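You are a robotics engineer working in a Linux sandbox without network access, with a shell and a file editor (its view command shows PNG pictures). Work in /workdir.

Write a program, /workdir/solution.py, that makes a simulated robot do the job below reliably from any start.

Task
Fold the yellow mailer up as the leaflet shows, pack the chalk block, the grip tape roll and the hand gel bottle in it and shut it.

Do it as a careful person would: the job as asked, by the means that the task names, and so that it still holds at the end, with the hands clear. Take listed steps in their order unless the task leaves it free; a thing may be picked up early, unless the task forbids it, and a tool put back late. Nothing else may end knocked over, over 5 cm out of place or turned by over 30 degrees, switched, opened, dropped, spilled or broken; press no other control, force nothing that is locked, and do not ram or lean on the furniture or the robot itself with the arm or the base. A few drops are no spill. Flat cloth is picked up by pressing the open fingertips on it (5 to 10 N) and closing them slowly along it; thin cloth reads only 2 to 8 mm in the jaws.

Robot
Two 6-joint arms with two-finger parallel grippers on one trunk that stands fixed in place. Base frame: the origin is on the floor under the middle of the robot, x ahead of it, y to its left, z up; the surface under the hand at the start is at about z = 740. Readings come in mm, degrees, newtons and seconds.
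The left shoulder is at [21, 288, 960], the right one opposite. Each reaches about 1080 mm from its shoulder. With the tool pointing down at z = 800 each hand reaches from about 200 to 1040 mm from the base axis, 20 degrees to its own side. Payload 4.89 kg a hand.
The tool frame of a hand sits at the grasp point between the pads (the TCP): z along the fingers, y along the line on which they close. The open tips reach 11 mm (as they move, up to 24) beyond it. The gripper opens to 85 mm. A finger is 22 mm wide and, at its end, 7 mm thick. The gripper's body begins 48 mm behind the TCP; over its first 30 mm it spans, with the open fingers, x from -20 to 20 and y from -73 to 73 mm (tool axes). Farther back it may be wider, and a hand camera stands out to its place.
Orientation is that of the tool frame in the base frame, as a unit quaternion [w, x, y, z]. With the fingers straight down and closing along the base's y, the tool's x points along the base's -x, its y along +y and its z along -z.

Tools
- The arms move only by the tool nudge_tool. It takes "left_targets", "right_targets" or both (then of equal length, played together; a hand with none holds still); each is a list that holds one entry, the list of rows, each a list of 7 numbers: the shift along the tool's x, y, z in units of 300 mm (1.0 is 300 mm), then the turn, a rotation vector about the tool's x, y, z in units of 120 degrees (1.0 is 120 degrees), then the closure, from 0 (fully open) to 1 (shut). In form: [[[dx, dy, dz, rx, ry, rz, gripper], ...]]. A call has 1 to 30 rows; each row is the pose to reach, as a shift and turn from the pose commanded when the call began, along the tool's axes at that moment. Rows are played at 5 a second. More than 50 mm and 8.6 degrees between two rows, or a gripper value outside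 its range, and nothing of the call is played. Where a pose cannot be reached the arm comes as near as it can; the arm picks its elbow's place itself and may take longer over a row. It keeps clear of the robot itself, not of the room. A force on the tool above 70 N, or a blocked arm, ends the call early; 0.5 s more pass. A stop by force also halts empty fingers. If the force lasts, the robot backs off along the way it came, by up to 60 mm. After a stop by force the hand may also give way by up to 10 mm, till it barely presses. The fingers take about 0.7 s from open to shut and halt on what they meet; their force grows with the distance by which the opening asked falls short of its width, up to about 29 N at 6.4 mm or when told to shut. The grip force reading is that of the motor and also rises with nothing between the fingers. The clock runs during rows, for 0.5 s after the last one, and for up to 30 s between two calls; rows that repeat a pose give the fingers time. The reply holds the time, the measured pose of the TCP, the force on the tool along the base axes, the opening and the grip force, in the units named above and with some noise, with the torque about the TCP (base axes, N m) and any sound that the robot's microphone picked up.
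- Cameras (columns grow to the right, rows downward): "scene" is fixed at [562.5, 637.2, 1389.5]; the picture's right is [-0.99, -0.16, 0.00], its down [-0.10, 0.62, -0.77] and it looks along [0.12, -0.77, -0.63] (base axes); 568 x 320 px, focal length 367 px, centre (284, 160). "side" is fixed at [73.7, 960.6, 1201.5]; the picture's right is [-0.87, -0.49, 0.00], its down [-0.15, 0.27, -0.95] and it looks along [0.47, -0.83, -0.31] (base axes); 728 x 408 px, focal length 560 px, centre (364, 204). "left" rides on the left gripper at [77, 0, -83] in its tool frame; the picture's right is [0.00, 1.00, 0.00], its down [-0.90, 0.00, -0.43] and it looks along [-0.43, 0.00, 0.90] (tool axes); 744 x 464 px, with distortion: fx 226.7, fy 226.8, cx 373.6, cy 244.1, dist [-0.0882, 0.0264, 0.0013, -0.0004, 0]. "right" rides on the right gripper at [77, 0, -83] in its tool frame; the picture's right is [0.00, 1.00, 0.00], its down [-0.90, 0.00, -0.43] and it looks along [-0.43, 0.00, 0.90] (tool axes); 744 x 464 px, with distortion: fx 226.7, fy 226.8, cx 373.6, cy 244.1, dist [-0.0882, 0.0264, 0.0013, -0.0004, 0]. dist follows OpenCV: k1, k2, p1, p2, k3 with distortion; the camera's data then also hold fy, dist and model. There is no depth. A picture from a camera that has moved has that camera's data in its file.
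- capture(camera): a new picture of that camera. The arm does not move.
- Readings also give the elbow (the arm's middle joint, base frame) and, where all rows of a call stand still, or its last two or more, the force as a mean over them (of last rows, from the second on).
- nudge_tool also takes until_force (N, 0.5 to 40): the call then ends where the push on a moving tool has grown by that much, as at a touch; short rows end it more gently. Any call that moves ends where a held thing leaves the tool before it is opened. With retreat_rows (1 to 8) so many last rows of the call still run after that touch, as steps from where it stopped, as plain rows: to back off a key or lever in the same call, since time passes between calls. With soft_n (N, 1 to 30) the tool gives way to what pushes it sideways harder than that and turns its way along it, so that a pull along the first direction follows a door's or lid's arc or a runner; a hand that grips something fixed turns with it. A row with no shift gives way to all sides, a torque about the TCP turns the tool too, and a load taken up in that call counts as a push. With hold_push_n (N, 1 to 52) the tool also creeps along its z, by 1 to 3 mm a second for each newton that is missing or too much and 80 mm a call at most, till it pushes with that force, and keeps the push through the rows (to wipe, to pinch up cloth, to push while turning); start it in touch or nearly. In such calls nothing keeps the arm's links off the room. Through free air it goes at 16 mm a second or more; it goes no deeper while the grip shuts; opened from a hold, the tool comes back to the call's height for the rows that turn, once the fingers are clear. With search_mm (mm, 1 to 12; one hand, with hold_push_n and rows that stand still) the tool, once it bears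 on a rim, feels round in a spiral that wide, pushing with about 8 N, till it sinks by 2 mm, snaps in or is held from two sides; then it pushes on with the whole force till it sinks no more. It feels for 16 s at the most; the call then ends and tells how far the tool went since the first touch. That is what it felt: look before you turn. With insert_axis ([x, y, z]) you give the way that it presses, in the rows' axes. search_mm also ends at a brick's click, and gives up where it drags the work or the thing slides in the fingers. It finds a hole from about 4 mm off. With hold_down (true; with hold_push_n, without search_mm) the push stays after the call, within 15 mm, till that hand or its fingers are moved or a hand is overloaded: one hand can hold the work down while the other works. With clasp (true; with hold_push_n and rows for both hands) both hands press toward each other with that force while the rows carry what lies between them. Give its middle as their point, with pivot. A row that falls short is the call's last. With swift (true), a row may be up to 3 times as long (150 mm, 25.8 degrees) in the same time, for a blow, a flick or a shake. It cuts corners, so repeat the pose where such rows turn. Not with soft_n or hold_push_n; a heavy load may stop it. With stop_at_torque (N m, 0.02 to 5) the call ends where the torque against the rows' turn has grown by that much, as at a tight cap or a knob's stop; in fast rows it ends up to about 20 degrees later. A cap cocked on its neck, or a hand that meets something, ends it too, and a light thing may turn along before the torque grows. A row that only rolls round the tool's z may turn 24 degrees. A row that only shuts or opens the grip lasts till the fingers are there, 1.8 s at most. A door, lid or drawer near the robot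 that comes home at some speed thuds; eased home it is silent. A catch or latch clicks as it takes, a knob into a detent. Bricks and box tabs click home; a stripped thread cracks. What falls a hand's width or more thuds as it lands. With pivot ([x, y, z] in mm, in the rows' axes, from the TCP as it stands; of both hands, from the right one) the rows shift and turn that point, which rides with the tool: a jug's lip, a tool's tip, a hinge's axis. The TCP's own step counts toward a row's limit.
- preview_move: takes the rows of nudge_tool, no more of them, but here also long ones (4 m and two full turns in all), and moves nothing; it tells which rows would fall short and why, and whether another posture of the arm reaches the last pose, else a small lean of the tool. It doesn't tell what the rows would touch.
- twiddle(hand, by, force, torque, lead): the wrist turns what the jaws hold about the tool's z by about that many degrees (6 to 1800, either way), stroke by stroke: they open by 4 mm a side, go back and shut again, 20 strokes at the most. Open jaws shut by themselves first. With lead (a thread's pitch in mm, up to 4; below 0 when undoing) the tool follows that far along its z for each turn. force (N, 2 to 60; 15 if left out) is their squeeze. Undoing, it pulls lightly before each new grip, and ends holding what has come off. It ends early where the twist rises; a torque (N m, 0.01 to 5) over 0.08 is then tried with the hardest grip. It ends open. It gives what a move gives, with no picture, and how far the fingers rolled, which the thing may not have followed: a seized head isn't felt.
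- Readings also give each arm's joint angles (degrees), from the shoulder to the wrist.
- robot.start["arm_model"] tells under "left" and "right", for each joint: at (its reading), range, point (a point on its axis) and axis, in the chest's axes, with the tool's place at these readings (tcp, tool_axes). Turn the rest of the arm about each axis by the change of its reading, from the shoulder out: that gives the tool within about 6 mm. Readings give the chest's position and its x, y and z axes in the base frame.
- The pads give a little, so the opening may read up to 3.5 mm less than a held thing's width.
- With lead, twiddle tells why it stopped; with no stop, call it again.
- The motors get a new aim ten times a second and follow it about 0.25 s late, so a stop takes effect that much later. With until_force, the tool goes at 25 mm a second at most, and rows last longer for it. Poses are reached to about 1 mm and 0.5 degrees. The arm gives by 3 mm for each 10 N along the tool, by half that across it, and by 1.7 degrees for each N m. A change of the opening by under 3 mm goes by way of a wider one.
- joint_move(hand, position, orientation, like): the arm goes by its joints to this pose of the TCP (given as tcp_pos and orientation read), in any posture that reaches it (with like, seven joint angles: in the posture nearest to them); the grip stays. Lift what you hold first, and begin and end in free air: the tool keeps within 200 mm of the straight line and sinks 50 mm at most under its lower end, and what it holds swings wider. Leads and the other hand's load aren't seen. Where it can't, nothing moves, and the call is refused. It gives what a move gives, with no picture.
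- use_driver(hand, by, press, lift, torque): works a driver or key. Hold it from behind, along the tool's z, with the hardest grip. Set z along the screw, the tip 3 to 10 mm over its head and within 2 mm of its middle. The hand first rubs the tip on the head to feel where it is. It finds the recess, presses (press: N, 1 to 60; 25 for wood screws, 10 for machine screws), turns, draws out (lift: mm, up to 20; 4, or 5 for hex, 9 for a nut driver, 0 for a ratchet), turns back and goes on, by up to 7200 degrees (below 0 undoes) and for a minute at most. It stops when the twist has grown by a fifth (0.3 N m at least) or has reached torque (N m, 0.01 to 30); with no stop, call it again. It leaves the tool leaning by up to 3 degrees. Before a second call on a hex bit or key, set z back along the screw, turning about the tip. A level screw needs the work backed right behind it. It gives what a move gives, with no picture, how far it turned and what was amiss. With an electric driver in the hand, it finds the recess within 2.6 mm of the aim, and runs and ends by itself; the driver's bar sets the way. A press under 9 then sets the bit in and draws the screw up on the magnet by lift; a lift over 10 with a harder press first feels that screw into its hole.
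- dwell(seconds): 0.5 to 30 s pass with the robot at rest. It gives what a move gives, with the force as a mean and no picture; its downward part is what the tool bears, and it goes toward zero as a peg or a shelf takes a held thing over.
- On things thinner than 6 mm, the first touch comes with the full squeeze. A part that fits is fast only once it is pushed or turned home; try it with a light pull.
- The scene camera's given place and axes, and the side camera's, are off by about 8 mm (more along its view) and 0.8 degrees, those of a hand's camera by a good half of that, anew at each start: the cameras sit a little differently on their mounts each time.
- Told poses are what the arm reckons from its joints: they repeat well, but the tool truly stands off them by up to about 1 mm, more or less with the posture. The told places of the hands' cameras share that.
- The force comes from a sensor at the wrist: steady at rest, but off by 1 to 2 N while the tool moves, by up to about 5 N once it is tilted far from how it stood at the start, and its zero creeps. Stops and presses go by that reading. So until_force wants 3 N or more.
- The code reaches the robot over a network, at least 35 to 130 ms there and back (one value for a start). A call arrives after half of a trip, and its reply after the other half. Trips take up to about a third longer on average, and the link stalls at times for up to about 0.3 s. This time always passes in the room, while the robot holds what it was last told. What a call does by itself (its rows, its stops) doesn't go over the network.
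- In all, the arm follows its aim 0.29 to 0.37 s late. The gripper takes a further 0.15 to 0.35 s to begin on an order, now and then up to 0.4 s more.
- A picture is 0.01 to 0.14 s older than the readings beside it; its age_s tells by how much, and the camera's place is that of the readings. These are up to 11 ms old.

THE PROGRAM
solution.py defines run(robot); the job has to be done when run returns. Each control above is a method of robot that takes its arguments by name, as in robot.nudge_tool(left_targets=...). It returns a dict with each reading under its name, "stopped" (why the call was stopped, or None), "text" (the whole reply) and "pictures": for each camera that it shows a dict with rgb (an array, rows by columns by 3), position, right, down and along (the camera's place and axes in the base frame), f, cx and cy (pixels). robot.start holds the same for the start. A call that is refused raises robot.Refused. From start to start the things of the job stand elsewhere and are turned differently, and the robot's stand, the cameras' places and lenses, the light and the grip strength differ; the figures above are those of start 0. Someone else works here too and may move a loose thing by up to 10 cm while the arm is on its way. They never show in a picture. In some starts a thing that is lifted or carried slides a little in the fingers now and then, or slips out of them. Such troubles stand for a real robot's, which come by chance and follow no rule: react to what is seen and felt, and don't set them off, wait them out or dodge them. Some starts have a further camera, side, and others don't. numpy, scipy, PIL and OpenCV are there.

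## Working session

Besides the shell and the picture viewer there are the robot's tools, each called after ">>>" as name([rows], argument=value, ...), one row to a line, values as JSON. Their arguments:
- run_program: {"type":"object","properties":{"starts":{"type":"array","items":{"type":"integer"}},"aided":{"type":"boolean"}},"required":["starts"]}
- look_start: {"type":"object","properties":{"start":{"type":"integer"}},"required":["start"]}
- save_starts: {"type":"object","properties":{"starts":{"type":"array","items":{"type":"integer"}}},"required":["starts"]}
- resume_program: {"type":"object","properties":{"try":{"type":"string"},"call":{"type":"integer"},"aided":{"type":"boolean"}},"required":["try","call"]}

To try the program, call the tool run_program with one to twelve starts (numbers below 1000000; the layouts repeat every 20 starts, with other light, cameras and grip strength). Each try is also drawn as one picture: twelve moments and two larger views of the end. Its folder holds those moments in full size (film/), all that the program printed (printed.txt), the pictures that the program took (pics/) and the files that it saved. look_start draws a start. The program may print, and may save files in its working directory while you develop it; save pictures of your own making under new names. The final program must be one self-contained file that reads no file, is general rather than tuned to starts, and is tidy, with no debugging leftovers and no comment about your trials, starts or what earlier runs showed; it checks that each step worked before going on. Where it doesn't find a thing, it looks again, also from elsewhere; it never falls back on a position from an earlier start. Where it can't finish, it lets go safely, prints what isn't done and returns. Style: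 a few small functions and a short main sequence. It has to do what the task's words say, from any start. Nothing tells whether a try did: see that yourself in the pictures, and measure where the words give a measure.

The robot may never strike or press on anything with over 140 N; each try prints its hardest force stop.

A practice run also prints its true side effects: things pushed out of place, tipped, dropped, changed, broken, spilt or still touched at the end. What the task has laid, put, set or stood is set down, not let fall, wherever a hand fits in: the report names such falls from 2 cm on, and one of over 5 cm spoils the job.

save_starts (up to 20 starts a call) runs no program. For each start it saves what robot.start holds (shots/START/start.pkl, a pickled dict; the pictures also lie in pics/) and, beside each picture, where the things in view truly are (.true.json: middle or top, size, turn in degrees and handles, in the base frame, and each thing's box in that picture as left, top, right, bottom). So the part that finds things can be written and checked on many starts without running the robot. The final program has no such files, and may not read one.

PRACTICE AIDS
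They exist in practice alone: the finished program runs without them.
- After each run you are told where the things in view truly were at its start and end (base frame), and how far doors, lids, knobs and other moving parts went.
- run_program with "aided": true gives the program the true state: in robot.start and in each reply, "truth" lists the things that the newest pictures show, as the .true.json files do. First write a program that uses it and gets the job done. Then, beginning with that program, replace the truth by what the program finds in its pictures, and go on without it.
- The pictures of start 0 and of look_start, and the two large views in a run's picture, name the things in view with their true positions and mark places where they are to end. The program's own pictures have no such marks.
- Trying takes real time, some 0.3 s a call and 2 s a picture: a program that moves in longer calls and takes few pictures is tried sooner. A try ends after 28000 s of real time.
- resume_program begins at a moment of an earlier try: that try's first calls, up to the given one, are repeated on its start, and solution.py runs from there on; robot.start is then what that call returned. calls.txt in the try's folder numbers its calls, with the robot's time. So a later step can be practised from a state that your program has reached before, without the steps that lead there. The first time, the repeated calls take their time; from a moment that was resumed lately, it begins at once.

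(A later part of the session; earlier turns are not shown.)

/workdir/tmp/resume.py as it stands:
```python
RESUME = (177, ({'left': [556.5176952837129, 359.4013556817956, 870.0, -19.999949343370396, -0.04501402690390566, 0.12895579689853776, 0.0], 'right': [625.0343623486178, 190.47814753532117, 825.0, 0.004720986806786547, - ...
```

```bash
cd /workdir; wc -l *.py; cat parts.txt; cat mk.sh res.sh
```

```text
   168 arms.py
    53 dbg.py
    29 e1.py
    16 e10.py
    15 e11.py
     6 e12.py
    21 e13.py
    21 e14.py
     9 e15.py
    10 e16.py
    32 e17.py
    12 e18.py
    35 e2.py
    25 e3.py
    37 e4.py
    24 e5.py
    59 e6.py
    11 e7.py
    10 e8.py
    40 e9.py
   171 fold.py
   128 geo.py
    67 lib0.py
   143 lid.py
    34 main.py
    38 mock.py
   160 pack.py
   149 place.py
   213 see.py
   137 sides.py
  1228 solution.py
  3101 total
arms.py see.py place.py fold.py sides.py pack.py lid.py
#!/bin/bash
cat "$@" > /workdir/solution.py
#!/bin/bash
# res.sh TRY CALL exp.py : build solution.py for a resume
cd /workdir
python3 -c "
import pickle,glob
s=pickle.load(open(glob.glob('runs/$1*/state.pkl')[0],'rb')); print('RESUME =',($2,s[$2]))" > tmp/resume.py
./mk.sh $(cat parts.txt) dbg.py tmp/resume.py $3
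```

```bash
cd /workdir; cat lid.py main.py dbg.py
```

```text
# ---------------------------------------------------------------- shutting the lid
HINGE = np.array([0.0, 65.3, 56.4])     # of the lid, on the back wall
LID = 114.5                             # crease to crease
OPEN = -6.0                             # the open lid's tilt toward the front


def along(tilt):
    return np.array([0.0, -sind(tilt), cosd(tilt)])


def outward(tilt):
    return np.array([0.0, cosd(tilt), sind(tilt)])


def grip_wall(arms, box, hand):
    def jaws(z, gap):
        return box.pose(hand, 95, -16, z, back=-36, gap=gap)

    arms.move({hand: [jaws(130, 34), jaws(60, 34), jaws(42, 34)]}, mm=30, still=1)
    arms.move({hand: [jaws(42, 0)]}, still=5)
    note('wall gripped', hand)
    if not 5 < arms.reply[hand + '_grip_width'] < 14:
        raise Failed('the side wall is not between the fingers')


def release_wall(arms, box, hand):
    loose = opened(arms.pose[hand], 30)
    arms.move({hand: [loose] * 4 + [shifted(loose, *(70 * box.axes @ along(36))), box.pose(hand, 200, -100, 130, back=-20, gap=30)]})


def fold_wing(arms, box, hand, far=150):
    def wing(angle):
        side = np.array([1.0, 0, 0])
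        contact = HINGE + [86.5, 0, 0] + 52 * along(OPEN) + 35 * (cosd(angle) * side - sind(angle) * outward(OPEN))
        contact[1] -= np.interp(angle, [0, 20, 60, 110], [0, 14, 12, 0])
        return against(box, hand, contact, sind(angle) * side + cosd(angle) * outward(OPEN),
                       out=np.interp(angle, [45, 90, 150], [45, 35, 25]), back=np.interp(angle, [45, 140], [0, -25]))

    away = box.axes @ [SIDE[hand] * 60, 0, 20]
    for _ in range(2):
        arms.move({hand: [box.pose(hand, 200, 0, 130, out=30), shifted(wing(-18), *away), wing(-18)]})
        arms.move({hand: [*map(wing, range(-10, far + 1, 10))]}, mm=10, still=16)
        note('wing', hand)
        arms.move({hand: [*map(wing, range(far - 15, 44, -15)), shifted(wing(45), *away), box.pose(hand, 180, -20, 140)]}, still=2)
        note('wing released', hand)
        if not card_at(*arms.look(hand), box, SIDE[hand] * 108, 68, 90):
            return
    raise Failed(f'the {hand} wing did not stay folded in')


def bend_tuck(arms, box, hand):
    """Breaks the tuck's crease by gripping the flap and turning it forward."""
    crease = np.array([45.0, 66.0, HINGE[2] + LID])

    def gripping(angle, d, gap):
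        return box.pose(hand, *(crease + d * along(angle)), back=-angle, roll=90, gap=gap)

    arms.move({hand: [box.pose(hand, 180, 50, 250, roll=70, gap=70), gripping(0, 80, 70), gripping(0, 14, 70)]}, mm=30, still=1)
    arms.move({hand: [gripping(0, 14, 0)]}, still=6)
    note('tuck gripped', hand)
    if not 1 < arms.reply[hand + '_grip_width'] < 6:
        raise Failed('the tuck flap is not between the fingers')
    arms.move({hand: [gripping(a, 14, 0) for a in range(0, 77, 4)]}, still=8)
    note('tuck bent', hand)
    arms.move({hand: [gripping(a, 14, 0) for a in range(70, 39, -6)] + [gripping(40, 14, 24)] * 4 + [gripping(40, 65, 24)]})
    note('tuck released', hand)


def press_wall(arms, box, hand):
    """Holds the box down by the top of a side wall, clear of the lid."""
    spot = box.pose(hand, 103, 0, 56, out=25, roll=90)
    arms.move({hand: [shifted(spot, z=60), shifted(spot, z=10)]}, still=3)
    before = arms.force(hand)
    arms.move({hand: [shifted(spot, z=-10)]}, mm=4, still=3)
    push = arms.force(hand) - before
    if push[2] < 10:
        raise Failed('the holding hand is not on the side wall')
    arms.move({hand: [shifted(arms.pose[hand], *(0.45 * push[:2]))]}, still=2)
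    note('wall pressed', hand)


def shut_lid(arms, box, hand, gap=44.0):
    def crease(tilt):
        return HINGE + [-25, np.interp(tilt, [20, 45], [-3, 0]), 0] + LID * along(tilt)

    def on_tuck(tilt, angle, lean):
        """The front finger's end on the tuck, which is turned by `angle` from the lid."""
        normal = outward(tilt + angle)
        sunk = min(ahead * -outward(lean) @ normal + up * along(lean) @ normal for ahead, up in ((-4, 0), (3, 0), (8.7, 4)))
        end = crease(tilt) + 35 * along(tilt + angle) + (CARD / 2 - sunk) * normal
        return box.pose(hand, *(end + (4 + gap / 2) * outward(lean)), back=-lean, roll=90, gap=gap)

    def on_lid(tilt, lean):
        """The rear finger's end on the lid."""
        end = crease(tilt) - 30 * along(tilt) + CARD / 2 * outward(tilt)
        return box.pose(hand, *(end - gap / 2 * outward(lean)), back=-lean, roll=90, gap=gap)

    start = on_tuck(-14, 40, -8)
    arms.move({hand: [shifted(start, z=45)] * 3 + [start]}, mm=20)
    for k in ((-3, 40, -8), (6, 43, -8), (12, 50, -8), (16, 62, -8), (19, 76, -8), (21, 90, -10), (23, 100, -11), (35, 100, 1), (50, 100, 16), (60, 100, 26), (69, 100, 35)):
        arms.move({hand: [on_tuck(*k)]}, mm=4, still=1)
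        note(str(k), hand)
        if np.linalg.norm(arms.force(hand)) > 20:
            raise Failed('the lid jams')
    for k in ((70, 33), (75, 18), (80, 6), (85, -4), (90, -8), (93, -8)):
        arms.move({hand: [on_lid(*k)]}, mm=3, still=2)
        note(str(k), hand)
    arms.wait(10)
    arms.move({hand: [on_lid(86, -8), on_lid(78, -8), on_lid(60, -8)]}, mm=6)
    note('shut', hand)


def sticks_out(view, box):
    """Whether the view shows card round the outline of the shut box."""
    def cover(x, y, z):
        corners = cv2.convexHull(np.rint(view.project(box.point(block((-x, x), (-y, y + 4), (0, z))))).astype(np.int32))
        return cv2.fillConvexPoly(np.zeros(view.picture['rgb'].shape[:2], np.uint8), corners, 1).astype(bool)

    around = view.picture['rgb'][cover(120, 85, 80) & ~cover(103, 67, 63)] / view.camera['table']
    print('sticks out', yellow(*around.T).mean().round(4), len(around))
    return yellow(*around.T).mean() > 0.01


def shut_box(arms, box):
    """Steps 6 and 7 of the leaflet."""
    grip_wall(arms, box, 'left')
    fold_wing(arms, box, 'right')
    release_wall(arms, box, 'left')
    grip_wall(arms, box, 'right')
    fold_wing(arms, box, 'left')
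    bend_tuck(arms, box, 'left')
    release_wall(arms, box, 'right')
    place, agreed = fit_outline(arms.look('right'), FOOT, box.place)
    seen(place, agreed)
    box = Frame(*place)
    press_wall(arms, box, 'right')
    shut_lid(arms, box, 'left')
    let_go(arms, 'right')
    box = find_box(arms, box, *HANDS)
    if any([sticks_out(view, box) for view in arms.look(*HANDS)]):
        raise Failed('the lid is not shut with its wings and tuck inside')


# ---------------------------------------------------------------- the job
def withdraw(arms):
    """Sets down or lets go of whatever the hands hold and takes them clear."""
    for hand in HANDS:
        width = arms.reply[hand + '_grip_width']
        if width > arms.pose[hand][6] + 2:
            if width > 30:
                arms.touch(hand, [shifted(arms.pose[hand], z=TABLE + 3 - arms.pose[hand][2])], 4)
            arms.move({hand: [opened(arms.pose[hand], min(width + 12, 85))]}, still=4)
    for hand in HANDS:
        let_go(arms, hand, 240)


def run(robot):
    arms, undone = begin(robot), ['folded', 'packed', 'shut']
    try:
        edges, views = survey(arms), []
        items = {name: find_item(arms, name, edges, views) for name in PACKING}
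        keep(edges=edges, items=items)
        box = fold_box(arms, place_blank(arms, items, edges), edges)
        undone.remove('folded')
        box = find_box(arms, drag_box(arms, box, packing_place(box, edges, items), 'left'), *HANDS)
        box = pack(arms, box, items, edges)
        undone.remove('packed')
        shut_box(arms, find_box(arms, box, *HANDS))
        print('The mailer is folded, packed and shut.')
        note('end')
    except (Failed, robot.Refused) as reason:
        print(f'Not done: the mailer is not {", not ".join(undone)}; {reason}.')
        note('failed', 'left', 'right'); snap('left', 'right', 'scene')
        with contextlib.suppress(Failed, robot.Refused):
            withdraw(arms)
import builtins, pickle
np.set_printoptions(suppress=True)
_log = open('log.txt', 'w')
def print(*a, **k):
    builtins.print(*a, **k, file=_log, flush=True)
G = {}; _all = open('texts.txt', 'w')
def truth(r):
    t = r.get('truth')
    if isinstance(t, dict): t = t.get('things', t)
    return {x['name'].replace('yellow mailer ', ''): x for x in (t or [])}
def true_place(r):
    m = truth(r)['yellow mailer']; return (m['centre'][0], m['centre'][1], m['yaw'])
def angles(r):
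    ab = lambda k: ''.join(w[0] for w in k.split()[:-1]) + k.split()[-1][:4]
    return ' '.join('%s=%d' % (ab(k), round(v['now'])) for k, v in sorted(truth(r).items()) if 'now' in v and abs(v['now']) > 0.6)
def note(tag, *hands):
    a = G['arms']; r = a.reply; box = G.get('box') or Frame(0, 0, 0); m = truth(r).get('yellow mailer', {})
    s = '#%d %s t%.0f' % (G['n'][0], tag, r['t'])
    for h in hands:
        s += ' | %s %s d%s F%s g%.0f' % (h[0], box.local(a.measured(h)[:3]).round().astype(int), ((a.measured(h) - a.pose[h])[:3] @ box.axes).round(1), (a.force(h) @ box.axes).round(1), r[h + '_grip_width'])
    print(s, '|', angles(r), m.get('centre'), m.get('yaw'))
class Counting:
    def __init__(s, robot, n): s._r = robot; s.start = robot.start; s.Refused = robot.Refused; G['n'] = [n]
    def __getattr__(s, k):
        f = getattr(s._r, k)
        def call(**kw):
            G['n'][0] += 1; r = f(**kw)
            if 'arms' in G:
                G.setdefault('state', {})[G['n'][0]] = ({h: p.tolist() for h, p in G['arms'].pose.items()}, {h: {k: v.tolist() for k, v in c.items()} for h, c in G['arms'].camera.items()}, dict(KEPT)); pickle.dump(G['state'], open('state.pkl', 'wb'))
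            _all.write('#%d %s %s\n' % (G['n'][0], k, r['text'][:3000])); _all.flush()
            for l in r['text'].split('\n'):
                if any(w in l.lower() for w in ('sound', 'click', 'thud', 'hear', 'out of reach', 'stopped')): print('   #%d: %s' % (G['n'][0], l[:200]))
            return r
        return call
def begin(robot):
    n, (poses, cams, kept) = globals().get('RESUME', (0, ({}, {}, {}))); KEPT.update(kept)
    G['arms'] = Arms(Counting(robot, n)); G['arms'].pose.update({h: np.array(p) for h, p in poses.items()}); G['arms'].camera.update({h: {k: np.array(v) for k, v in c.items()} for h, c in cams.items()}); return G['arms']
def snap(*cams):
    for c in cams:
        try: G['arms'].robot.capture(camera=c)
        except Exception as e: pass
def where():
    G['box'] = Frame(*true_place(G['arms'].reply)); return G['box']
KEPT = {}
def keep(**k):
    KEPT.update({a: ({n: np.array(v).tolist() for n, v in b.items()} if isinstance(b, dict) else np.array(b).tolist()) for a, b in k.items()})
def kept():
    return Frame(*KEPT['box']), KEPT['edges'], {n: np.array(v) for n, v in KEPT['items'].items()}
def seen(place, agreed):
    G['box'] = Frame(*place); keep(box=place); m = truth(G['arms'].reply).get('yellow mailer')
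    print('#%d seen' % G['n'][0], place.round(1), len(agreed), m and (place - [*m['centre'][:2], m['yaw']]).round(1))
def G_item(name):
    t = truth(G['arms'].reply).get(name); return t and (t['centre'], t['yaw'])
```

```bash
cd /workdir; cat pack.py
```

```text
# ---------------------------------------------------------------- packing
GATE = 255.0        # this far beside the box's middle, the hand passes the upright lid and its wings
GRIP_HEIGHT = 4.0   # of the finger ends on an item
# turn of the jaws in the box, X and Y at which the item is set down, X to which it is then pushed
PACKING = {'hand gel bottle': (0, -28, 7, -57), 'chalk block': (0, 14, 7, -9), 'grip tape roll': (90, 49, -3, 49)}


def room(box, place):
    """How far a place on the table is from the open box and its wings."""
    return np.linalg.norm(np.maximum(np.abs(box.local([*place[:2], TABLE])[:2] - [0, 12]) - [132, 74], 0))


def is_inside(box, place):
    return (np.abs(box.local([*place[:2], TABLE])[:2]) < [90, WALL_Y]).all()


def is_low(item):
    return item[5] < HEIGHT - 10


def is_packed(box, name, item):
    _, _, y, x = PACKING[name]
    straight = item[3] == item[4] or abs(wrap(item[2] - box.yaw - 90, 180)) < 8
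    return is_low(item) and straight and (np.abs(box.local([*item[:2], TABLE])[:2] - [x, y]) < [7, 11]).all()


def packing_place(box, edges, items):
    """A place on the table for the open box, in easy reach of both hands and with room round the items outside it."""
    def cost(goal):
        way = np.vstack([Frame(*p).point(grid((-100, 101), (-62, 63), -TABLE, 25)) for p in places_along([box.place, goal], 20)])
        margins = [(room(Frame(*goal), item) - 120, distance(way, item).min() - 20) for item in items.values() if not is_inside(box, item)]
        return abs(goal[1] - 20) + abs(goal[0] - 560) / 2 + np.sum(np.minimum(margins, 0) ** 2)

    return Frame(*min((np.array([x, y, -90]) for x in np.arange(max(edges[0] + 80, 540), edges[0] + 240, 20)
                       for y in np.arange(-20, edges[1] - 190, 20)), key=cost))


def find_box(arms, box, *hands):
    """Finds the folded box by the foot of its walls; the given hands go beside it for that."""
    for _ in range(3):
        arms.move({hand: [lifted(arms.pose[hand], 130), box.pose(hand, 200, -70, 130, out=20)] for hand in hands}, still=2)
        views = arms.look(*HANDS)
        place, agreed = fit_outline(views, FOOT, box.place)
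        seen(place, agreed)
        if len(agreed) > 0.6 * len(FOOT[0]):
            return Frame(*place)
        box = Frame(*search_near(views, FOOT, box.place))
    raise Failed('the box is not where it was left')


def round_lid(box, start, end):
    """Waypoints from one pose of the right hand to another, beside the upright lid unless they are close together."""
    corners = [shifted(pose, *(box.axes @ [max(0.0, GATE - box.local(pose[:3])[0]), 0, 0])) for pose in (start, end)]
    return [start, end] if np.linalg.norm(start[:2] - end[:2]) < 80 else [start, *corners, end]


def grasp_pose(box, name, item, z, play):
    """The right hand across the item with that much play, its camera toward its shoulder."""
    x, y, yaw, length, width, _ = item
    away = item[:2] - SHOULDER['right']
    roll = box.yaw + 90 + PACKING[name][0] if is_inside(box, item) else np.degrees(np.arctan2(away[1], away[0]))
    if length != width:
        roll += wrap(yaw - roll, 180)
    return resting(upright('right', x, y, z, roll, width + play, reach=900))


def lay_flat(arms, box, name, items):
    """Tips an item that stands too tall for the box to the side where there is room."""
    def clearance(way):
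        spot = np.r_[item[:2], TABLE] + 45 * way
        walls = 90 - abs(box.local(spot)[0]) if is_inside(box, item) else room(box, spot)
        return min(50, walls, *(distance(spot, items[other]) for other in items if other != name)) + way[1]

    def finger(tilt, gap=0.0):
        ahead, up = (turn(z=-tilt) @ [-width, height - 14, 0])[:2]
        return shifted(opened(grasp_pose(box, name, item, up + tilt / 7, 0), 0), *((ahead + width / 2 - 8 - gap) * way))

    item = items[name]
    width, height = item[4:]
    way = max((turn(z=item[2])[:, 1] * s for s in (-1, 1)), key=clearance)
    arms.move({'right': [lifted(finger(0, 14), 75)] * 4 + [finger(0, 14)]}, mm=20)
    arms.move({'right': [*map(finger, range(0, 51, 5)), lifted(finger(50), 75)]}, mm=5)


def holds(arms, item):
    return abs(arms.reply['right_grip_width'] - item[4] + 1) < 3.5


def grip(arms, box, name, item):
    """Goes down round the item, shuts the fingers and lifts it a little; tells whether it is held."""
    floor, play = (CARD, 9) if is_inside(box, item) else (0, 14)
    arms.touch('right', [grasp_pose(box, name, item, z, play) for z in (48, floor + GRIP_HEIGHT)], 10)
    low = arms.pose['right']
    if low[2] > TABLE + floor + item[5] - 8:
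        return False
    tight = opened(low, low[6] - play - 7)
    arms.move({'right': [tight] * 5 + [shifted(tight, z=6)]}, still=1)
    note('gripped', 'right')
    if holds(arms, item):
        return True
    arms.move({'right': [low]}, still=4)
    return False


def put_in(arms, box, name, item):
    """Carries the held item round the lid, sets it down in the box and pushes it to its place."""
    def inside(x, z, gap, pitch=0.0):
        return box.pose('right', x, y - np.interp(z, [40, 80], [0, 9]), z, out=-pitch * sind(spin), back=pitch * cosd(spin), roll=spin, gap=gap)

    (spin, x, y, goal), width, held = PACKING[name], item[4], lifted(arms.pose['right'], 85)
    pitch = held[3:5] @ [-sind(held[5]), cosd(held[5])]
    if not is_inside(box, held):
        arms.move({'right': round_lid(box, held, inside(GATE, 85, held[6], pitch))})
        box, held = find_box(arms, box, 'left'), arms.pose['right']
    arms.move({'right': [held, inside(x, 85, held[6], pitch)]}, still=1)
    note('over', 'right')
    if holds(arms, item):
        arms.move({'right': [inside(x, 36, held[6], pitch)]}, mm=25)
        arms.touch('right', [inside(x, GRIP_HEIGHT - 1, held[6], pitch)], 4)
        note('down', 'right')
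    if holds(arms, item):
        free = opened(arms.pose['right'], width + 6)
        arms.move({'right': [free] * 5 + [lifted(free, 75)]}, mm=20)
        if goal != x:
            start, end = x + width / 2 + 21, goal + width / 2 + 12.5
            arms.move({'right': [inside(start, 70, 0)] * 4 + [inside(start, 40, 0)]}, mm=20)
            if not arms.touch('right', [inside(start, 8, 0)], 6):
                arms.move({'right': [inside(end, 8, 0), inside(end, 8, 0), inside(end + 6, 10, 0)]}, mm=6)
    arms.move({'right': [lifted(arms.pose['right'], 100), box.pose('right', 0, 3, 100, gap=85)]}, still=4)
    return box


def pack(arms, box, items, edges):
    """Packs the items in turn; whatever is not seen in its place afterwards is found and gripped anew."""
    for _ in range(24):
        name = next((name for name in items if not is_packed(box, name, items[name])), None)
        if name is None:
            return box
        if room(box, items[name]) < 70 and not is_inside(box, items[name]):
            before, box = box, find_box(arms, drag_box(arms, box, packing_place(box, edges, items), 'left'), 'left')
            for item in items.values():
                item[:3] += (box.place - before.place) * is_inside(before, item)
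        over = grasp_pose(box, name, items[name], 62, 22)
        arms.move({'right': round_lid(box, lifted(arms.pose['right'], 110), lifted(over, 110)) + [over]}, still=2)
        item = items[name] = find_item(arms, name, edges, arms.look('right'))
        print('item', name, item.round(1), G_item(name))
        if np.abs(grasp_pose(box, name, item, 62, 22) - arms.pose['right']).max() > 8:
            continue
        if not is_low(item):
            lay_flat(arms, box, name, items)
        elif grip(arms, box, name, item):
            box = put_in(arms, box, name, item)
            views = arms.look('right')
            for other in [other for other in items if other == name or is_inside(box, items[other])]:
                items[other] = find_item(arms, other, edges, views)
                print('lies', other, box.local([*items[other][:2], TABLE]).round(1), items[other].round(1), G_item(other))
        keep(items=items)
    raise Failed('the things do not all lie in their places in the box')
```

```bash
cd /workdir; ./lt 053_start78 60 220
```

```text
#184 gripped t416 | r [351 -39 10] d[ 0.2 0.8 -0.3] F[-0.1 0.2 -1.6] g50 | fwall=86 liwall=92 lwtop=88 [566, 40, 741] -90.0
#188 seen [566.8 42. -89.8] 108 [0.8 2. 0.2]
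#189 over t423 | r [15 -2 85] d[ 0.6 -0.1 0.4] F[ 0.2 0.1 -1.2] g50 | bwall=86 fwall=86 lwtop=88 riwall=91 rwtop=88 [566, 40, 741] -90.0
 #191: stopped in row 7 (right hand): the force on the tool changed by as much as was asked; the commanded pose now lies on the row's line, as far along as the tool got
#191 down t427 | r [14 7 7] d[0. 0. 0.] F[0.1 0.2 0. ] g50 | bwall=86 fwall=86 liwall=92 riwall=91 rwtop=88 [566, 40, 741] -90.0
lies hand gel bottle [-58.4 8.5 0. ] [575.1 100.5 2.1 85. 40. 22. ] ([573, 99, 754], 2.0)
lies chalk block [-10.6 7.8 0. ] [574.6 52.7 179. 75. 50. 30. ] ([574, 51, 758], -180.0)
item grip tape roll [ 631.7 -219.2 -38.8 51. 51. 25. ] ([633, -220, 752], -27.0)
#201 gripped t449 | r [262 63 10] d[ 0.4 -1. -0. ] F[ 0. 0.1 -0.8] g49 | liwall=92 lwtop=88 riwall=91 rwtop=88 [566, 40, 741] -90.0
#205 seen [566.5 38.3 -90.1] 84 [ 0.5 -1.7 -0.1]
#206 over t456 | r [ 49 -12 84] d[-0.2 -0.5 -0.8] F[ 0.9 0.2 -0.6] g49 | bwall=86 fwall=86 lwtop=88 riwall=91 rwtop=88 [566, 40, 741] -90.0
 #208: stopped in row 7 (right hand): the force on the tool changed by as much as was asked; the commanded pose now lies on the row's line, as far along as the tool got
#208 down t460 | r [49 -3 6] d[0. 0. 0.] F[-0.1 -0.1 -0.2] g49 | bwall=86 fwall=86 liwall=92 lwtop=88 riwall=91 rwtop=88 [566, 40, 741] -90.0
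lies hand gel bottle [-61.7 7.1 0. ] [573.7 100. 1.5 85. 40. 22. ] ([572, 98, 754], 1.0)
lies chalk block [-45.1 7. 0. ] [573.5 83.4 359.1 75. 50. 30. ] ([573, 50, 758], 180.0)
lies grip tape roll [46.4 -4.8 0. ] [561.6 -8.1 141.9 51. 51. 25. ] ([561, -9, 755], 44.0)
item chalk block [574. 82.4 359.2 75. 50. 30. ] ([573, 50, 758], 180.0)
 #214: stopped in row 9 (right hand): the force on the tool changed by as much as was asked; the commanded pose now lies on the row's line, as far along as the tool got
item chalk block [574.3 82.7 359.2 75. 50. 30. ] ([573, 50, 758], 180.0)
 #217: stopped in row 9 (right hand): the force on the tool changed by as much as was asked; the commanded pose now lies on the row's line, as far along as the tool got
item chalk block [574.3 82.7 359.2 75. 50. 30. ] ([573, 50, 758], 180.0)
 #220: stopped in row 9 (right hand): the force on the tool changed by as much as was asked; the commanded pose now lies on the row's line, as far along as the tool got
item chalk block [574.2 82.5 359.1 75. 50. 30. ] ([573, 50, 758], 180.0)
 #223: stopped in row 9 (right hand): the force on the tool changed by as much as was asked; the commanded pose now lies on the row's line, as far along as the tool got
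item chalk block [574.2 82.6 359.3 75. 50. 30. ] ([573, 50, 758], 180.0)
 #226: stopped in row 9 (right hand): the force on the tool changed by as much as was asked; the commanded pose now lies on the row's line, as far along as the tool got
item chalk block [574.3 82.7 359.2 75. 50. 30. ] ([573, 50, 758], 180.0)
 #229: stopped in row 9 (right hand): the force on the tool changed by as much as was asked; the commanded pose now lies on the row's line, as far along as the tool got
item chalk block [574.1 82.8 359.1 75. 50. 30. ] ([573, 50, 758], 180.0)
 #232: stopped in row 9 (right hand): the force on the tool changed by as much as was asked; the commanded pose now lies on the row's line, as far along as the tool got
item chalk block [574.3 82.7 359.2 75. 50. 30. ] ([573, 51, 758], 180.0)
 #235: stopped in row 9 (right hand): the force on the tool changed by as much as was asked; the commanded pose now lies on the row's line, as far along as the tool got
item chalk block [574.3 82.8 359.2 75. 50. 30. ] ([573, 51, 758], 180.0)
 #238: stopped in row 9 (right hand): the force on the tool changed by as much as was asked; the commanded pose now lies on the row's line, as far along as the tool got
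item chalk block [574.1 82.9 359.3 75. 50. 30. ] ([573, 51, 758], 180.0)
 #241: stopped in row 9 (right hand): the force on the tool changed by as much as was asked; the commanded pose now lies on the row's line, as far along as the tool got
item chalk block [574.2 82.6 359. 75. 50. 30. ] ([573, 51, 758], 180.0)
 #244: stopped in row 9 (right hand): the force on the tool changed by as much as was asked; the commanded pose now lies on the row's line, as far along as the tool got
item chalk block [574.4 82.8 359.2 75. 50. 30. ] ([573, 51, 758], 180.0)
 #247: stopped in row 9 (right hand): the force on the tool changed by as much as was asked; the commanded pose now lies on the row's line, as far along as the tool got
item chalk block [574.3 82.7 359.4 75. 50. 30. ] ([573, 51, 758], 180.0)
 #250: stopped in row 9 (right hand): the force on the tool changed by as much as was asked; the commanded pose now lies on the row's line, as far along as the tool got
item chalk block [574.3 82.8 359.2 75. 50. 30. ] ([573, 51, 758], 180.0)
 #253: stopped in row 9 (right hand): the force on the tool changed by as much as was asked; the commanded pose now lies on the row's line, as far along as the tool got
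item chalk block [574.3 82.8 359.2 75. 50. 30. ] ([573, 51, 758], 180.0)
 #256: stopped in row 9 (right hand): the force on the tool changed by as much as was asked; the commanded pose now lies on the row's line, as far along as the tool got
item chalk block [574.6 83. 358.8 75. 50. 30. ] ([573, 51, 758], 180.0)
 #259: stopped in row 9 (right hand): the force on the tool changed by as much as was asked; the commanded pose now lies on the row's line, as far along as the tool got
item chalk block [574.4 82.7 359.3 75. 50. 30. ] ([573, 51, 758], 180.0)
 #262: stopped in row 9 (right hand): the force on the tool changed by as much as was asked; the commanded pose now lies on the row's line, as far along as the tool got
item chalk block [574.8 83.1 358.7 75. 50. 30. ] ([573, 51, 758], 180.0)
 #265: stopped in row 9 (right hand): the force on the tool changed by as much as was asked; the commanded pose now lies on the row's line, as far along as the tool got
item chalk block [574.3 82.8 359.2 75. 50. 30. ] ([573, 51, 758], 180.0)
 #268: stopped in row 9 (right hand): the force on the tool changed by as much as was asked; the commanded pose now lies on the row's line, as far along as the tool got
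item chalk block [574.1 83.1 359.4 75. 50. 30. ] ([573, 51, 758], 180.0)
 #271: stopped in row 9 (right hand): the force on the tool changed by as much as was asked; the commanded pose now lies on the row's line, as far along as the tool got
item chalk block [574.3 83.1 359.1 75. 50. 30. ] ([573, 51, 758], 180.0)
 #274: stopped in row 9 (right hand): the force on the tool changed by as much as was asked; the commanded pose now lies on the row's line, as far along as the tool got
Not done: the mailer is not packed, not shut; the things do not all lie in their places in the box.
#274 failed t571 | l [-204 -71 130] d[-0.2 -0.1 0.1] F[-0.6 0.8 -0.2] g0 | r [-45 8 33] d[0. 0. 0.] F[-0.3 -0.8 1.8] g59 | bwall=86 fwall=86 liwall=92 lwtop=88 lid=-2 riwall=91 rwtop=88 [564, 39, 741] -90.0
```

```bash
cd /workdir; ./lt 053_start64 40 240; echo; ./lt 053_start63 32 240
```

```text
lies chalk block [-42.6 5.8 0. ] [577.5 81.2 359.9 75. 50. 30. ] ([577, 49, 758], -179.0)
lies grip tape roll [50.2 -3.2 0. ] [568.6 -11.7 155.9 51. 51. 25. ] ([568, -12, 755], 1.0)
item chalk block [ 578.4 49.3 -179.1 75. 50. 30. ] ([577, 49, 758], -179.0)
#215 seen [570.6 40.9 -89.6] 130 [0.6 1.9 0.4]
#217 wall gripped t476 | l [-95 -15 42] d[-0.3 1. -0.3] F[ 2.2 -0.7 0.3] g9 | bwall=86 fwall=86 liwall=92 lwtop=88 lid=-2 rwtop=87 [570, 41, 742] -90.0
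#220 wing t487 | r [ 63 43 110] d[ 1. 0. -1.] F[ 1. -1.6 -0.4] g0 | liwall=92 lwtop=88 lid=-4 riwall=93 rwtop=87 [574, 43, 743] -88.0
#221 wing released t491 | r [180 -20 139] d[ 0.3 0.1 -1.1] F[-0.3 -0.5 0.6] g0 | bwall=91 fwall=86 liwall=92 lwtop=88 lid=-1 rwtop=87 [571, 41, 741] -89.0
#225 wall gripped t499 | r [ 95 -16 41] d[ 0.5 0.5 -1.3] F[-1.3 -1.1 0.7] g9 | bwall=91 fwall=86 lwtop=88 lid=-1 riwall=94 rwtop=87 [571, 41, 741] -89.0
#228 wing t510 | l [-63 44 111] d[-1.1 0.3 0.2] F[-0.7 -3.1 -0.1] g0 | fwall=86 lwtop=88 lid=-4 riwall=94 rwtop=87 [574, 39, 742] -91.0
#229 wing released t514 | l [-181 -20 140] d[-0.6 0.1 -0.4] F[-0.2 0.3 -0. ] g0 | bwall=91 fwall=86 lwtop=88 lid=-1 riwall=94 rwtop=87 [571, 41, 742] -89.0
#232 tuck gripped t521 | l [-45 66 185] d[-0.1 0.1 0.3] F[ 0.1 -0.6 -0. ] g3 | bwall=91 fwall=86 lid=-5 riwall=94 rwtop=87 [571, 41, 742] -89.0
#233 tuck bent t527 | l [-45 52 175] d[-0.4 -0.5 0.5] F[ 5. -3.9 1.7] g3 | bwall=91 fwall=86 lid=-4 riwall=94 rwtop=87 [572, 41, 742] -90.0
#234 tuck released t530 | l [-46 24 220] d[-1.3 0.1 -0.3] F[ 1.8 -0.8 -0.3] g24 | bwall=91 fwall=86 lid=-1 riwall=94 rwtop=87 [571, 41, 742] -90.0
#236 seen [571.9 41.9 -89.6] 78 [0.9 0.9 0.4]
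#239 wall pressed t541 | r [103 0 55] d[0.1 2.8 9.1] F[-0.5 1.1 24.4] g0 | bwall=91 fwall=86 lid=-1 riwall=93 rwtop=86 [571, 41, 741] -90.0
#241 (-3, 40, -8) t547 | l [ 24 77 199] d[-0.8 0.3 0.6] F[-0.2 0.6 0.1] g45 | bwall=91 fwall=86 lid=-1 riwall=93 rwtop=86 [571, 41, 741] -90.0
#242 (6, 43, -8) t549 | l [ 24 51 193] d[-1. -0.3 0.9] F[0.3 0.7 0.8] g45 | bwall=91 fwall=86 lid=4 riwall=93 rwtop=86 [571, 41, 741] -90.0
#243 (12, 50, -8) t551 | l [ 24 35 184] d[-1. 0.3 1.1] F[-0.7 1.3 1.4] g45 | bwall=91 fwall=86 lid=10 riwall=93 rwtop=86 [571, 41, 741] -90.0
#244 (16, 62, -8) t553 | l [ 24 23 173] d[-0.5 0.3 1.3] F[-0.5 1.4 3.2] g45 | bwall=91 fwall=86 lid=13 riwall=93 rwtop=86 [571, 41, 741] -90.0
#245 (19, 76, -8) t555 | l [ 24 16 163] d[-0.7 0. 2.4] F[-0.9 0. 5. ] g45 | bwall=91 fwall=86 lid=16 riwall=93 rwtop=86 [571, 41, 741] -90.0
#246 (21, 90, -10) t556 | l [ 24 13 151] d[-0.7 0.2 2. ] F[-0.6 -1.1 5.6] g46 | bwall=91 fwall=86 lid=18 riwall=93 rwtop=86 [571, 41, 741] -90.0
#247 (23, 100, -11) t558 | l [ 24 11 144] d[-0.7 -0.6 2.7] F[-1.3 -0.7 6. ] g46 | bwall=91 fwall=86 lid=20 riwall=93 rwtop=86 [571, 41, 741] -90.0
#248 (35, 100, 1) t560 | l [ 24 -4 131] d[-0.5 -0.3 2.1] F[ 1.3 -1.4 4.1] g45 | bwall=91 fwall=86 lid=32 riwall=93 rwtop=86 [571, 41, 741] -90.0
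#249 (50, 100, 16) t562 | l [ 24 -19 110] d[-0.7 -0.7 1.3] F[ 1.3 -1.8 2.8] g45 | bwall=91 fwall=86 lid=44 riwall=93 rwtop=86 [571, 41, 741] -90.0
#250 (60, 100, 26) t564 | l [ 24 -26 95] d[-0.7 0.1 1.7] F[-0.5 -2.8 3.6] g45 | bwall=91 fwall=86 lid=52 riwall=93 rwtop=86 [571, 41, 741] -90.0
#251 (69, 100, 35) t566 | l [ 24 -32 80] d[-0.8 -0.6 1.2] F[ 0.6 -3.5 3.1] g45 | bwall=91 fwall=86 lid=62 riwall=93 rwtop=86 [571, 41, 741] -90.0
#252 (70, 33) t568 | l [ 24 -32 76] d[-0.6 -0.4 1.3] F[ 2.6 -3.3 4. ] g45 | bwall=91 fwall=86 lid=65 riwall=93 rwtop=86 [571, 41, 741] -90.0
 #253: stopped in row 4 (left hand): the held thing left the tool; the commanded pose is now the measured one
#254 (75, 18) t570 | l [ 25 -35 74] d[0.1 1.6 1.7] F[-1. -2.1 8.5] g48 | bwall=91 fwall=91 lid=69 riwall=93 rwtop=86 [572, 41, 741] -90.0
 #255: stopped in row 4 (left hand): the held thing left the tool; the commanded pose is now the measured one
#256 (80, 6) t572 | l [ 25 -40 71] d[0.5 0.1 0.8] F[0.6 0.3 2. ] g45 | bwall=91 fwall=91 lid=77 riwall=93 rwtop=86 [576, 41, 741] -89.0
#257 (85, -4) t574 | l [ 25 -40 68] d[-0.1 0.4 1.1] F[0.2 0.4 1.9] g44 | bwall=91 fwall=91 lid=82 riwall=93 rwtop=86 [576, 41, 741] -89.0
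#258 (90, -8) t575 | l [ 25 -39 64] d[-0.1 1.6 3.4] F[-0.7 0.4 6.9] g45 | bwall=91 fwall=91 lid=86 riwall=93 rwtop=86 [576, 41, 741] -89.0
#259 (93, -8) t576 | l [ 25 -37 63] d[-0. 3.8 6.1] F[-1.3 3.4 10.7] g47 | bwall=91 fwall=91 lid=86 riwall=93 rwtop=86 [576, 41, 741] -89.0
#261 shut t590 | l [ 25 -28 103] d[0.4 0.5 0.6] F[-0. -0.3 0.4] g44 | bwall=91 fwall=91 lid=60 riwall=93 rwtop=86 [576, 41, 741] -89.0
#265 seen [576.4 42.2 -89.3] 125 [ 0.4 1.2 -0.3]
sticks out 0.1513 9221
sticks out 0.1515 9070
Not done: the mailer is not shut; the lid is not shut with its wings and tuck inside.
#267 failed t595 | l [-199 -73 130] d[0.6 0.3 0.2] F[ 0.7 -0.8 0.2] g0 | r [200 -76 130] d[ 0.1 -0.5 -0.3] F[-0.3 -0.2 0.4] g0 | liwall=92 lwtop=88 riwall=93 rwtop=86 [576, 41, 741] -89.0

#238 wall gripped t539 | r [ 95 -16 40] d[-0.3 0.4 -1.7] F[ 0.3 -2.6 -0.7] g10 | bwall=91 fwall=84 lwtop=86 lid=-1 riwall=95 rwtop=85 [571, 138, 742] -90.0
#241 wing t550 | l [-62 44 111] d[-0.3 0.8 0.5] F[-2.3 -0.6 -2.2] g0 | fwall=84 lwtop=86 lid=-4 riwall=96 rwtop=85 [574, 136, 742] -91.0
#242 wing released t554 | l [-180 -19 141] d[0.2 1. 0.6] F[-0.7 -0.1 -0.1] g0 | bwall=91 fwall=84 lwtop=86 lid=-1 riwall=96 rwtop=85 [572, 137, 741] -90.0
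#245 tuck gripped t561 | l [-45 67 185] d[0.1 0.7 0.2] F[-0.6 -0.8 -0.3] g3 | bwall=91 fwall=84 lid=-4 riwall=96 rwtop=85 [572, 138, 742] -90.0
#246 tuck bent t568 | l [-45 53 175] d[-0. 0.6 0.5] F[-0.1 -0.4 0. ] g3 | bwall=90 fwall=84 lid=-3 riwall=96 rwtop=85 [572, 138, 742] -90.0
#247 tuck released t571 | l [-45 24 221] d[-0.3 0.2 0.1] F[-0.2 1. -0.9] g24 | bwall=90 fwall=84 lid=-1 riwall=96 rwtop=85 [572, 137, 742] -90.0
#249 seen [572.8 138.6 -90.2] 77 [ 0.8 0.6 -0.2]
#252 wall pressed t582 | r [103 0 55] d[-0.7 2.3 9.1] F[-0.2 -0.7 21. ] g0 | bwall=90 fwall=84 lid=-1 riwall=94 rwtop=85 [572, 138, 741] -90.0
#254 (-3, 40, -8) t588 | l [ 25 78 199] d[-0.4 1.2 0.9] F[-0.3 -0.2 0.3] g44 | bwall=90 fwall=84 lid=-1 riwall=94 rwtop=85 [572, 138, 741] -90.0
#255 (6, 43, -8) t590 | l [ 25 52 193] d[0. 0.8 1. ] F[-0.3 0.7 0.3] g44 | bwall=90 fwall=84 lid=5 riwall=94 rwtop=85 [572, 138, 741] -90.0
#256 (12, 50, -8) t592 | l [ 25 35 184] d[0.1 0.9 0.7] F[-0.4 0.9 2.2] g44 | bwall=90 fwall=84 lid=10 riwall=94 rwtop=85 [572, 138, 741] -90.0
#257 (16, 62, -8) t594 | l [ 25 23 174] d[0.3 0.8 2.3] F[-2. 0.5 3.3] g44 | bwall=91 fwall=84 lid=12 riwall=94 rwtop=85 [572, 138, 741] -90.0
#258 (19, 76, -8) t596 | l [ 25 16 163] d[0.2 0.6 2.5] F[-0.4 -0.3 5.3] g44 | bwall=91 fwall=84 lid=16 riwall=94 rwtop=85 [572, 138, 741] -90.0
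#259 (21, 90, -10) t597 | l [ 25 14 152] d[0.1 0.9 2.8] F[-0.8 -0.8 5.9] g44 | bwall=91 fwall=84 lid=17 riwall=94 rwtop=85 [572, 138, 741] -90.0
#260 (23, 100, -11) t599 | l [ 25 13 144] d[0.4 0.8 2.7] F[-1.1 -0.9 5.6] g45 | bwall=91 fwall=84 lid=19 riwall=94 rwtop=85 [572, 138, 741] -90.0
#261 (35, 100, 1) t600 | l [ 25 -4 131] d[-0. -0.3 2. ] F[-1.3 -1.4 4.7] g44 | bwall=91 fwall=84 lid=31 riwall=94 rwtop=85 [572, 138, 741] -90.0
#262 (50, 100, 16) t603 | l [ 25 -18 111] d[0.4 0.1 2.3] F[-0.2 -1.8 3.8] g44 | bwall=91 fwall=84 lid=46 riwall=94 rwtop=85 [572, 138, 741] -90.0
#263 (60, 100, 26) t605 | l [ 25 -26 96] d[0. 0. 2.2] F[ 0.2 -2.3 2.9] g44 | bwall=91 fwall=84 lid=56 riwall=94 rwtop=85 [572, 138, 741] -90.0
#264 (69, 100, 35) t606 | l [ 25 -31 80] d[ 0.2 -0.3 1.2] F[-1.8 -2.2 2. ] g44 | bwall=91 fwall=84 lid=64 riwall=94 rwtop=85 [572, 138, 741] -90.0
#265 (70, 33) t608 | l [ 25 -31 76] d[0.4 0.7 1.4] F[-0.3 -2.1 2. ] g44 | bwall=91 fwall=84 lid=66 riwall=94 rwtop=85 [572, 138, 741] -90.0
#266 (75, 18) t609 | l [ 25 -36 74] d[0.4 0.9 1.5] F[-1.8 -1.1 3.1] g46 | bwall=91 fwall=84 lid=70 riwall=94 rwtop=85 [572, 138, 741] -90.0
 #267: stopped in row 3 (left hand): the held thing left the tool; the commanded pose is now the measured one
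#268 (80, 6) t612 | l [ 25 -39 71] d[0. 1. 1.1] F[-1.8 0.7 3.1] g44 | bwall=91 fwall=84 lid=76 riwall=94 rwtop=85 [571, 138, 741] -90.0
#269 (85, -4) t613 | l [ 25 -40 68] d[0.1 0.2 1.5] F[-0.8 0.2 3.3] g44 | bwall=91 fwall=84 lid=82 riwall=94 rwtop=85 [571, 138, 741] -90.0
#270 (90, -8) t615 | l [ 25 -41 61] d[ 0.4 -0.3 0.4] F[-0.3 1. 2.9] g44 | bwall=91 fwall=84 lid=89 riwall=94 rwtop=85 [571, 138, 741] -90.0
#271 (93, -8) t616 | l [ 25 -41 58] d[0.2 0.4 1.5] F[-0.9 -0. 5.4] g44 | bwall=91 fwall=84 lid=91 riwall=94 rwtop=85 [571, 138, 741] -90.0
#273 shut t630 | l [ 26 -29 103] d[ 0.7 -0.1 0.1] F[-0.5 0.5 0.1] g44 | bwall=91 fwall=84 lwtop=86 lid=91 riwall=94 rwtop=85 [571, 138, 741] -90.0
#277 seen [572.2 135.7 -90.4] 126 [ 1.2 -2.3 -0.4]
sticks out 0.0 9477
sticks out 0.0 9304
The mailer is folded, packed and shut.
#279 end t635 | liwall=93 lwtop=86 riwall=94 rwtop=85 [571, 138, 741] -90.0
```

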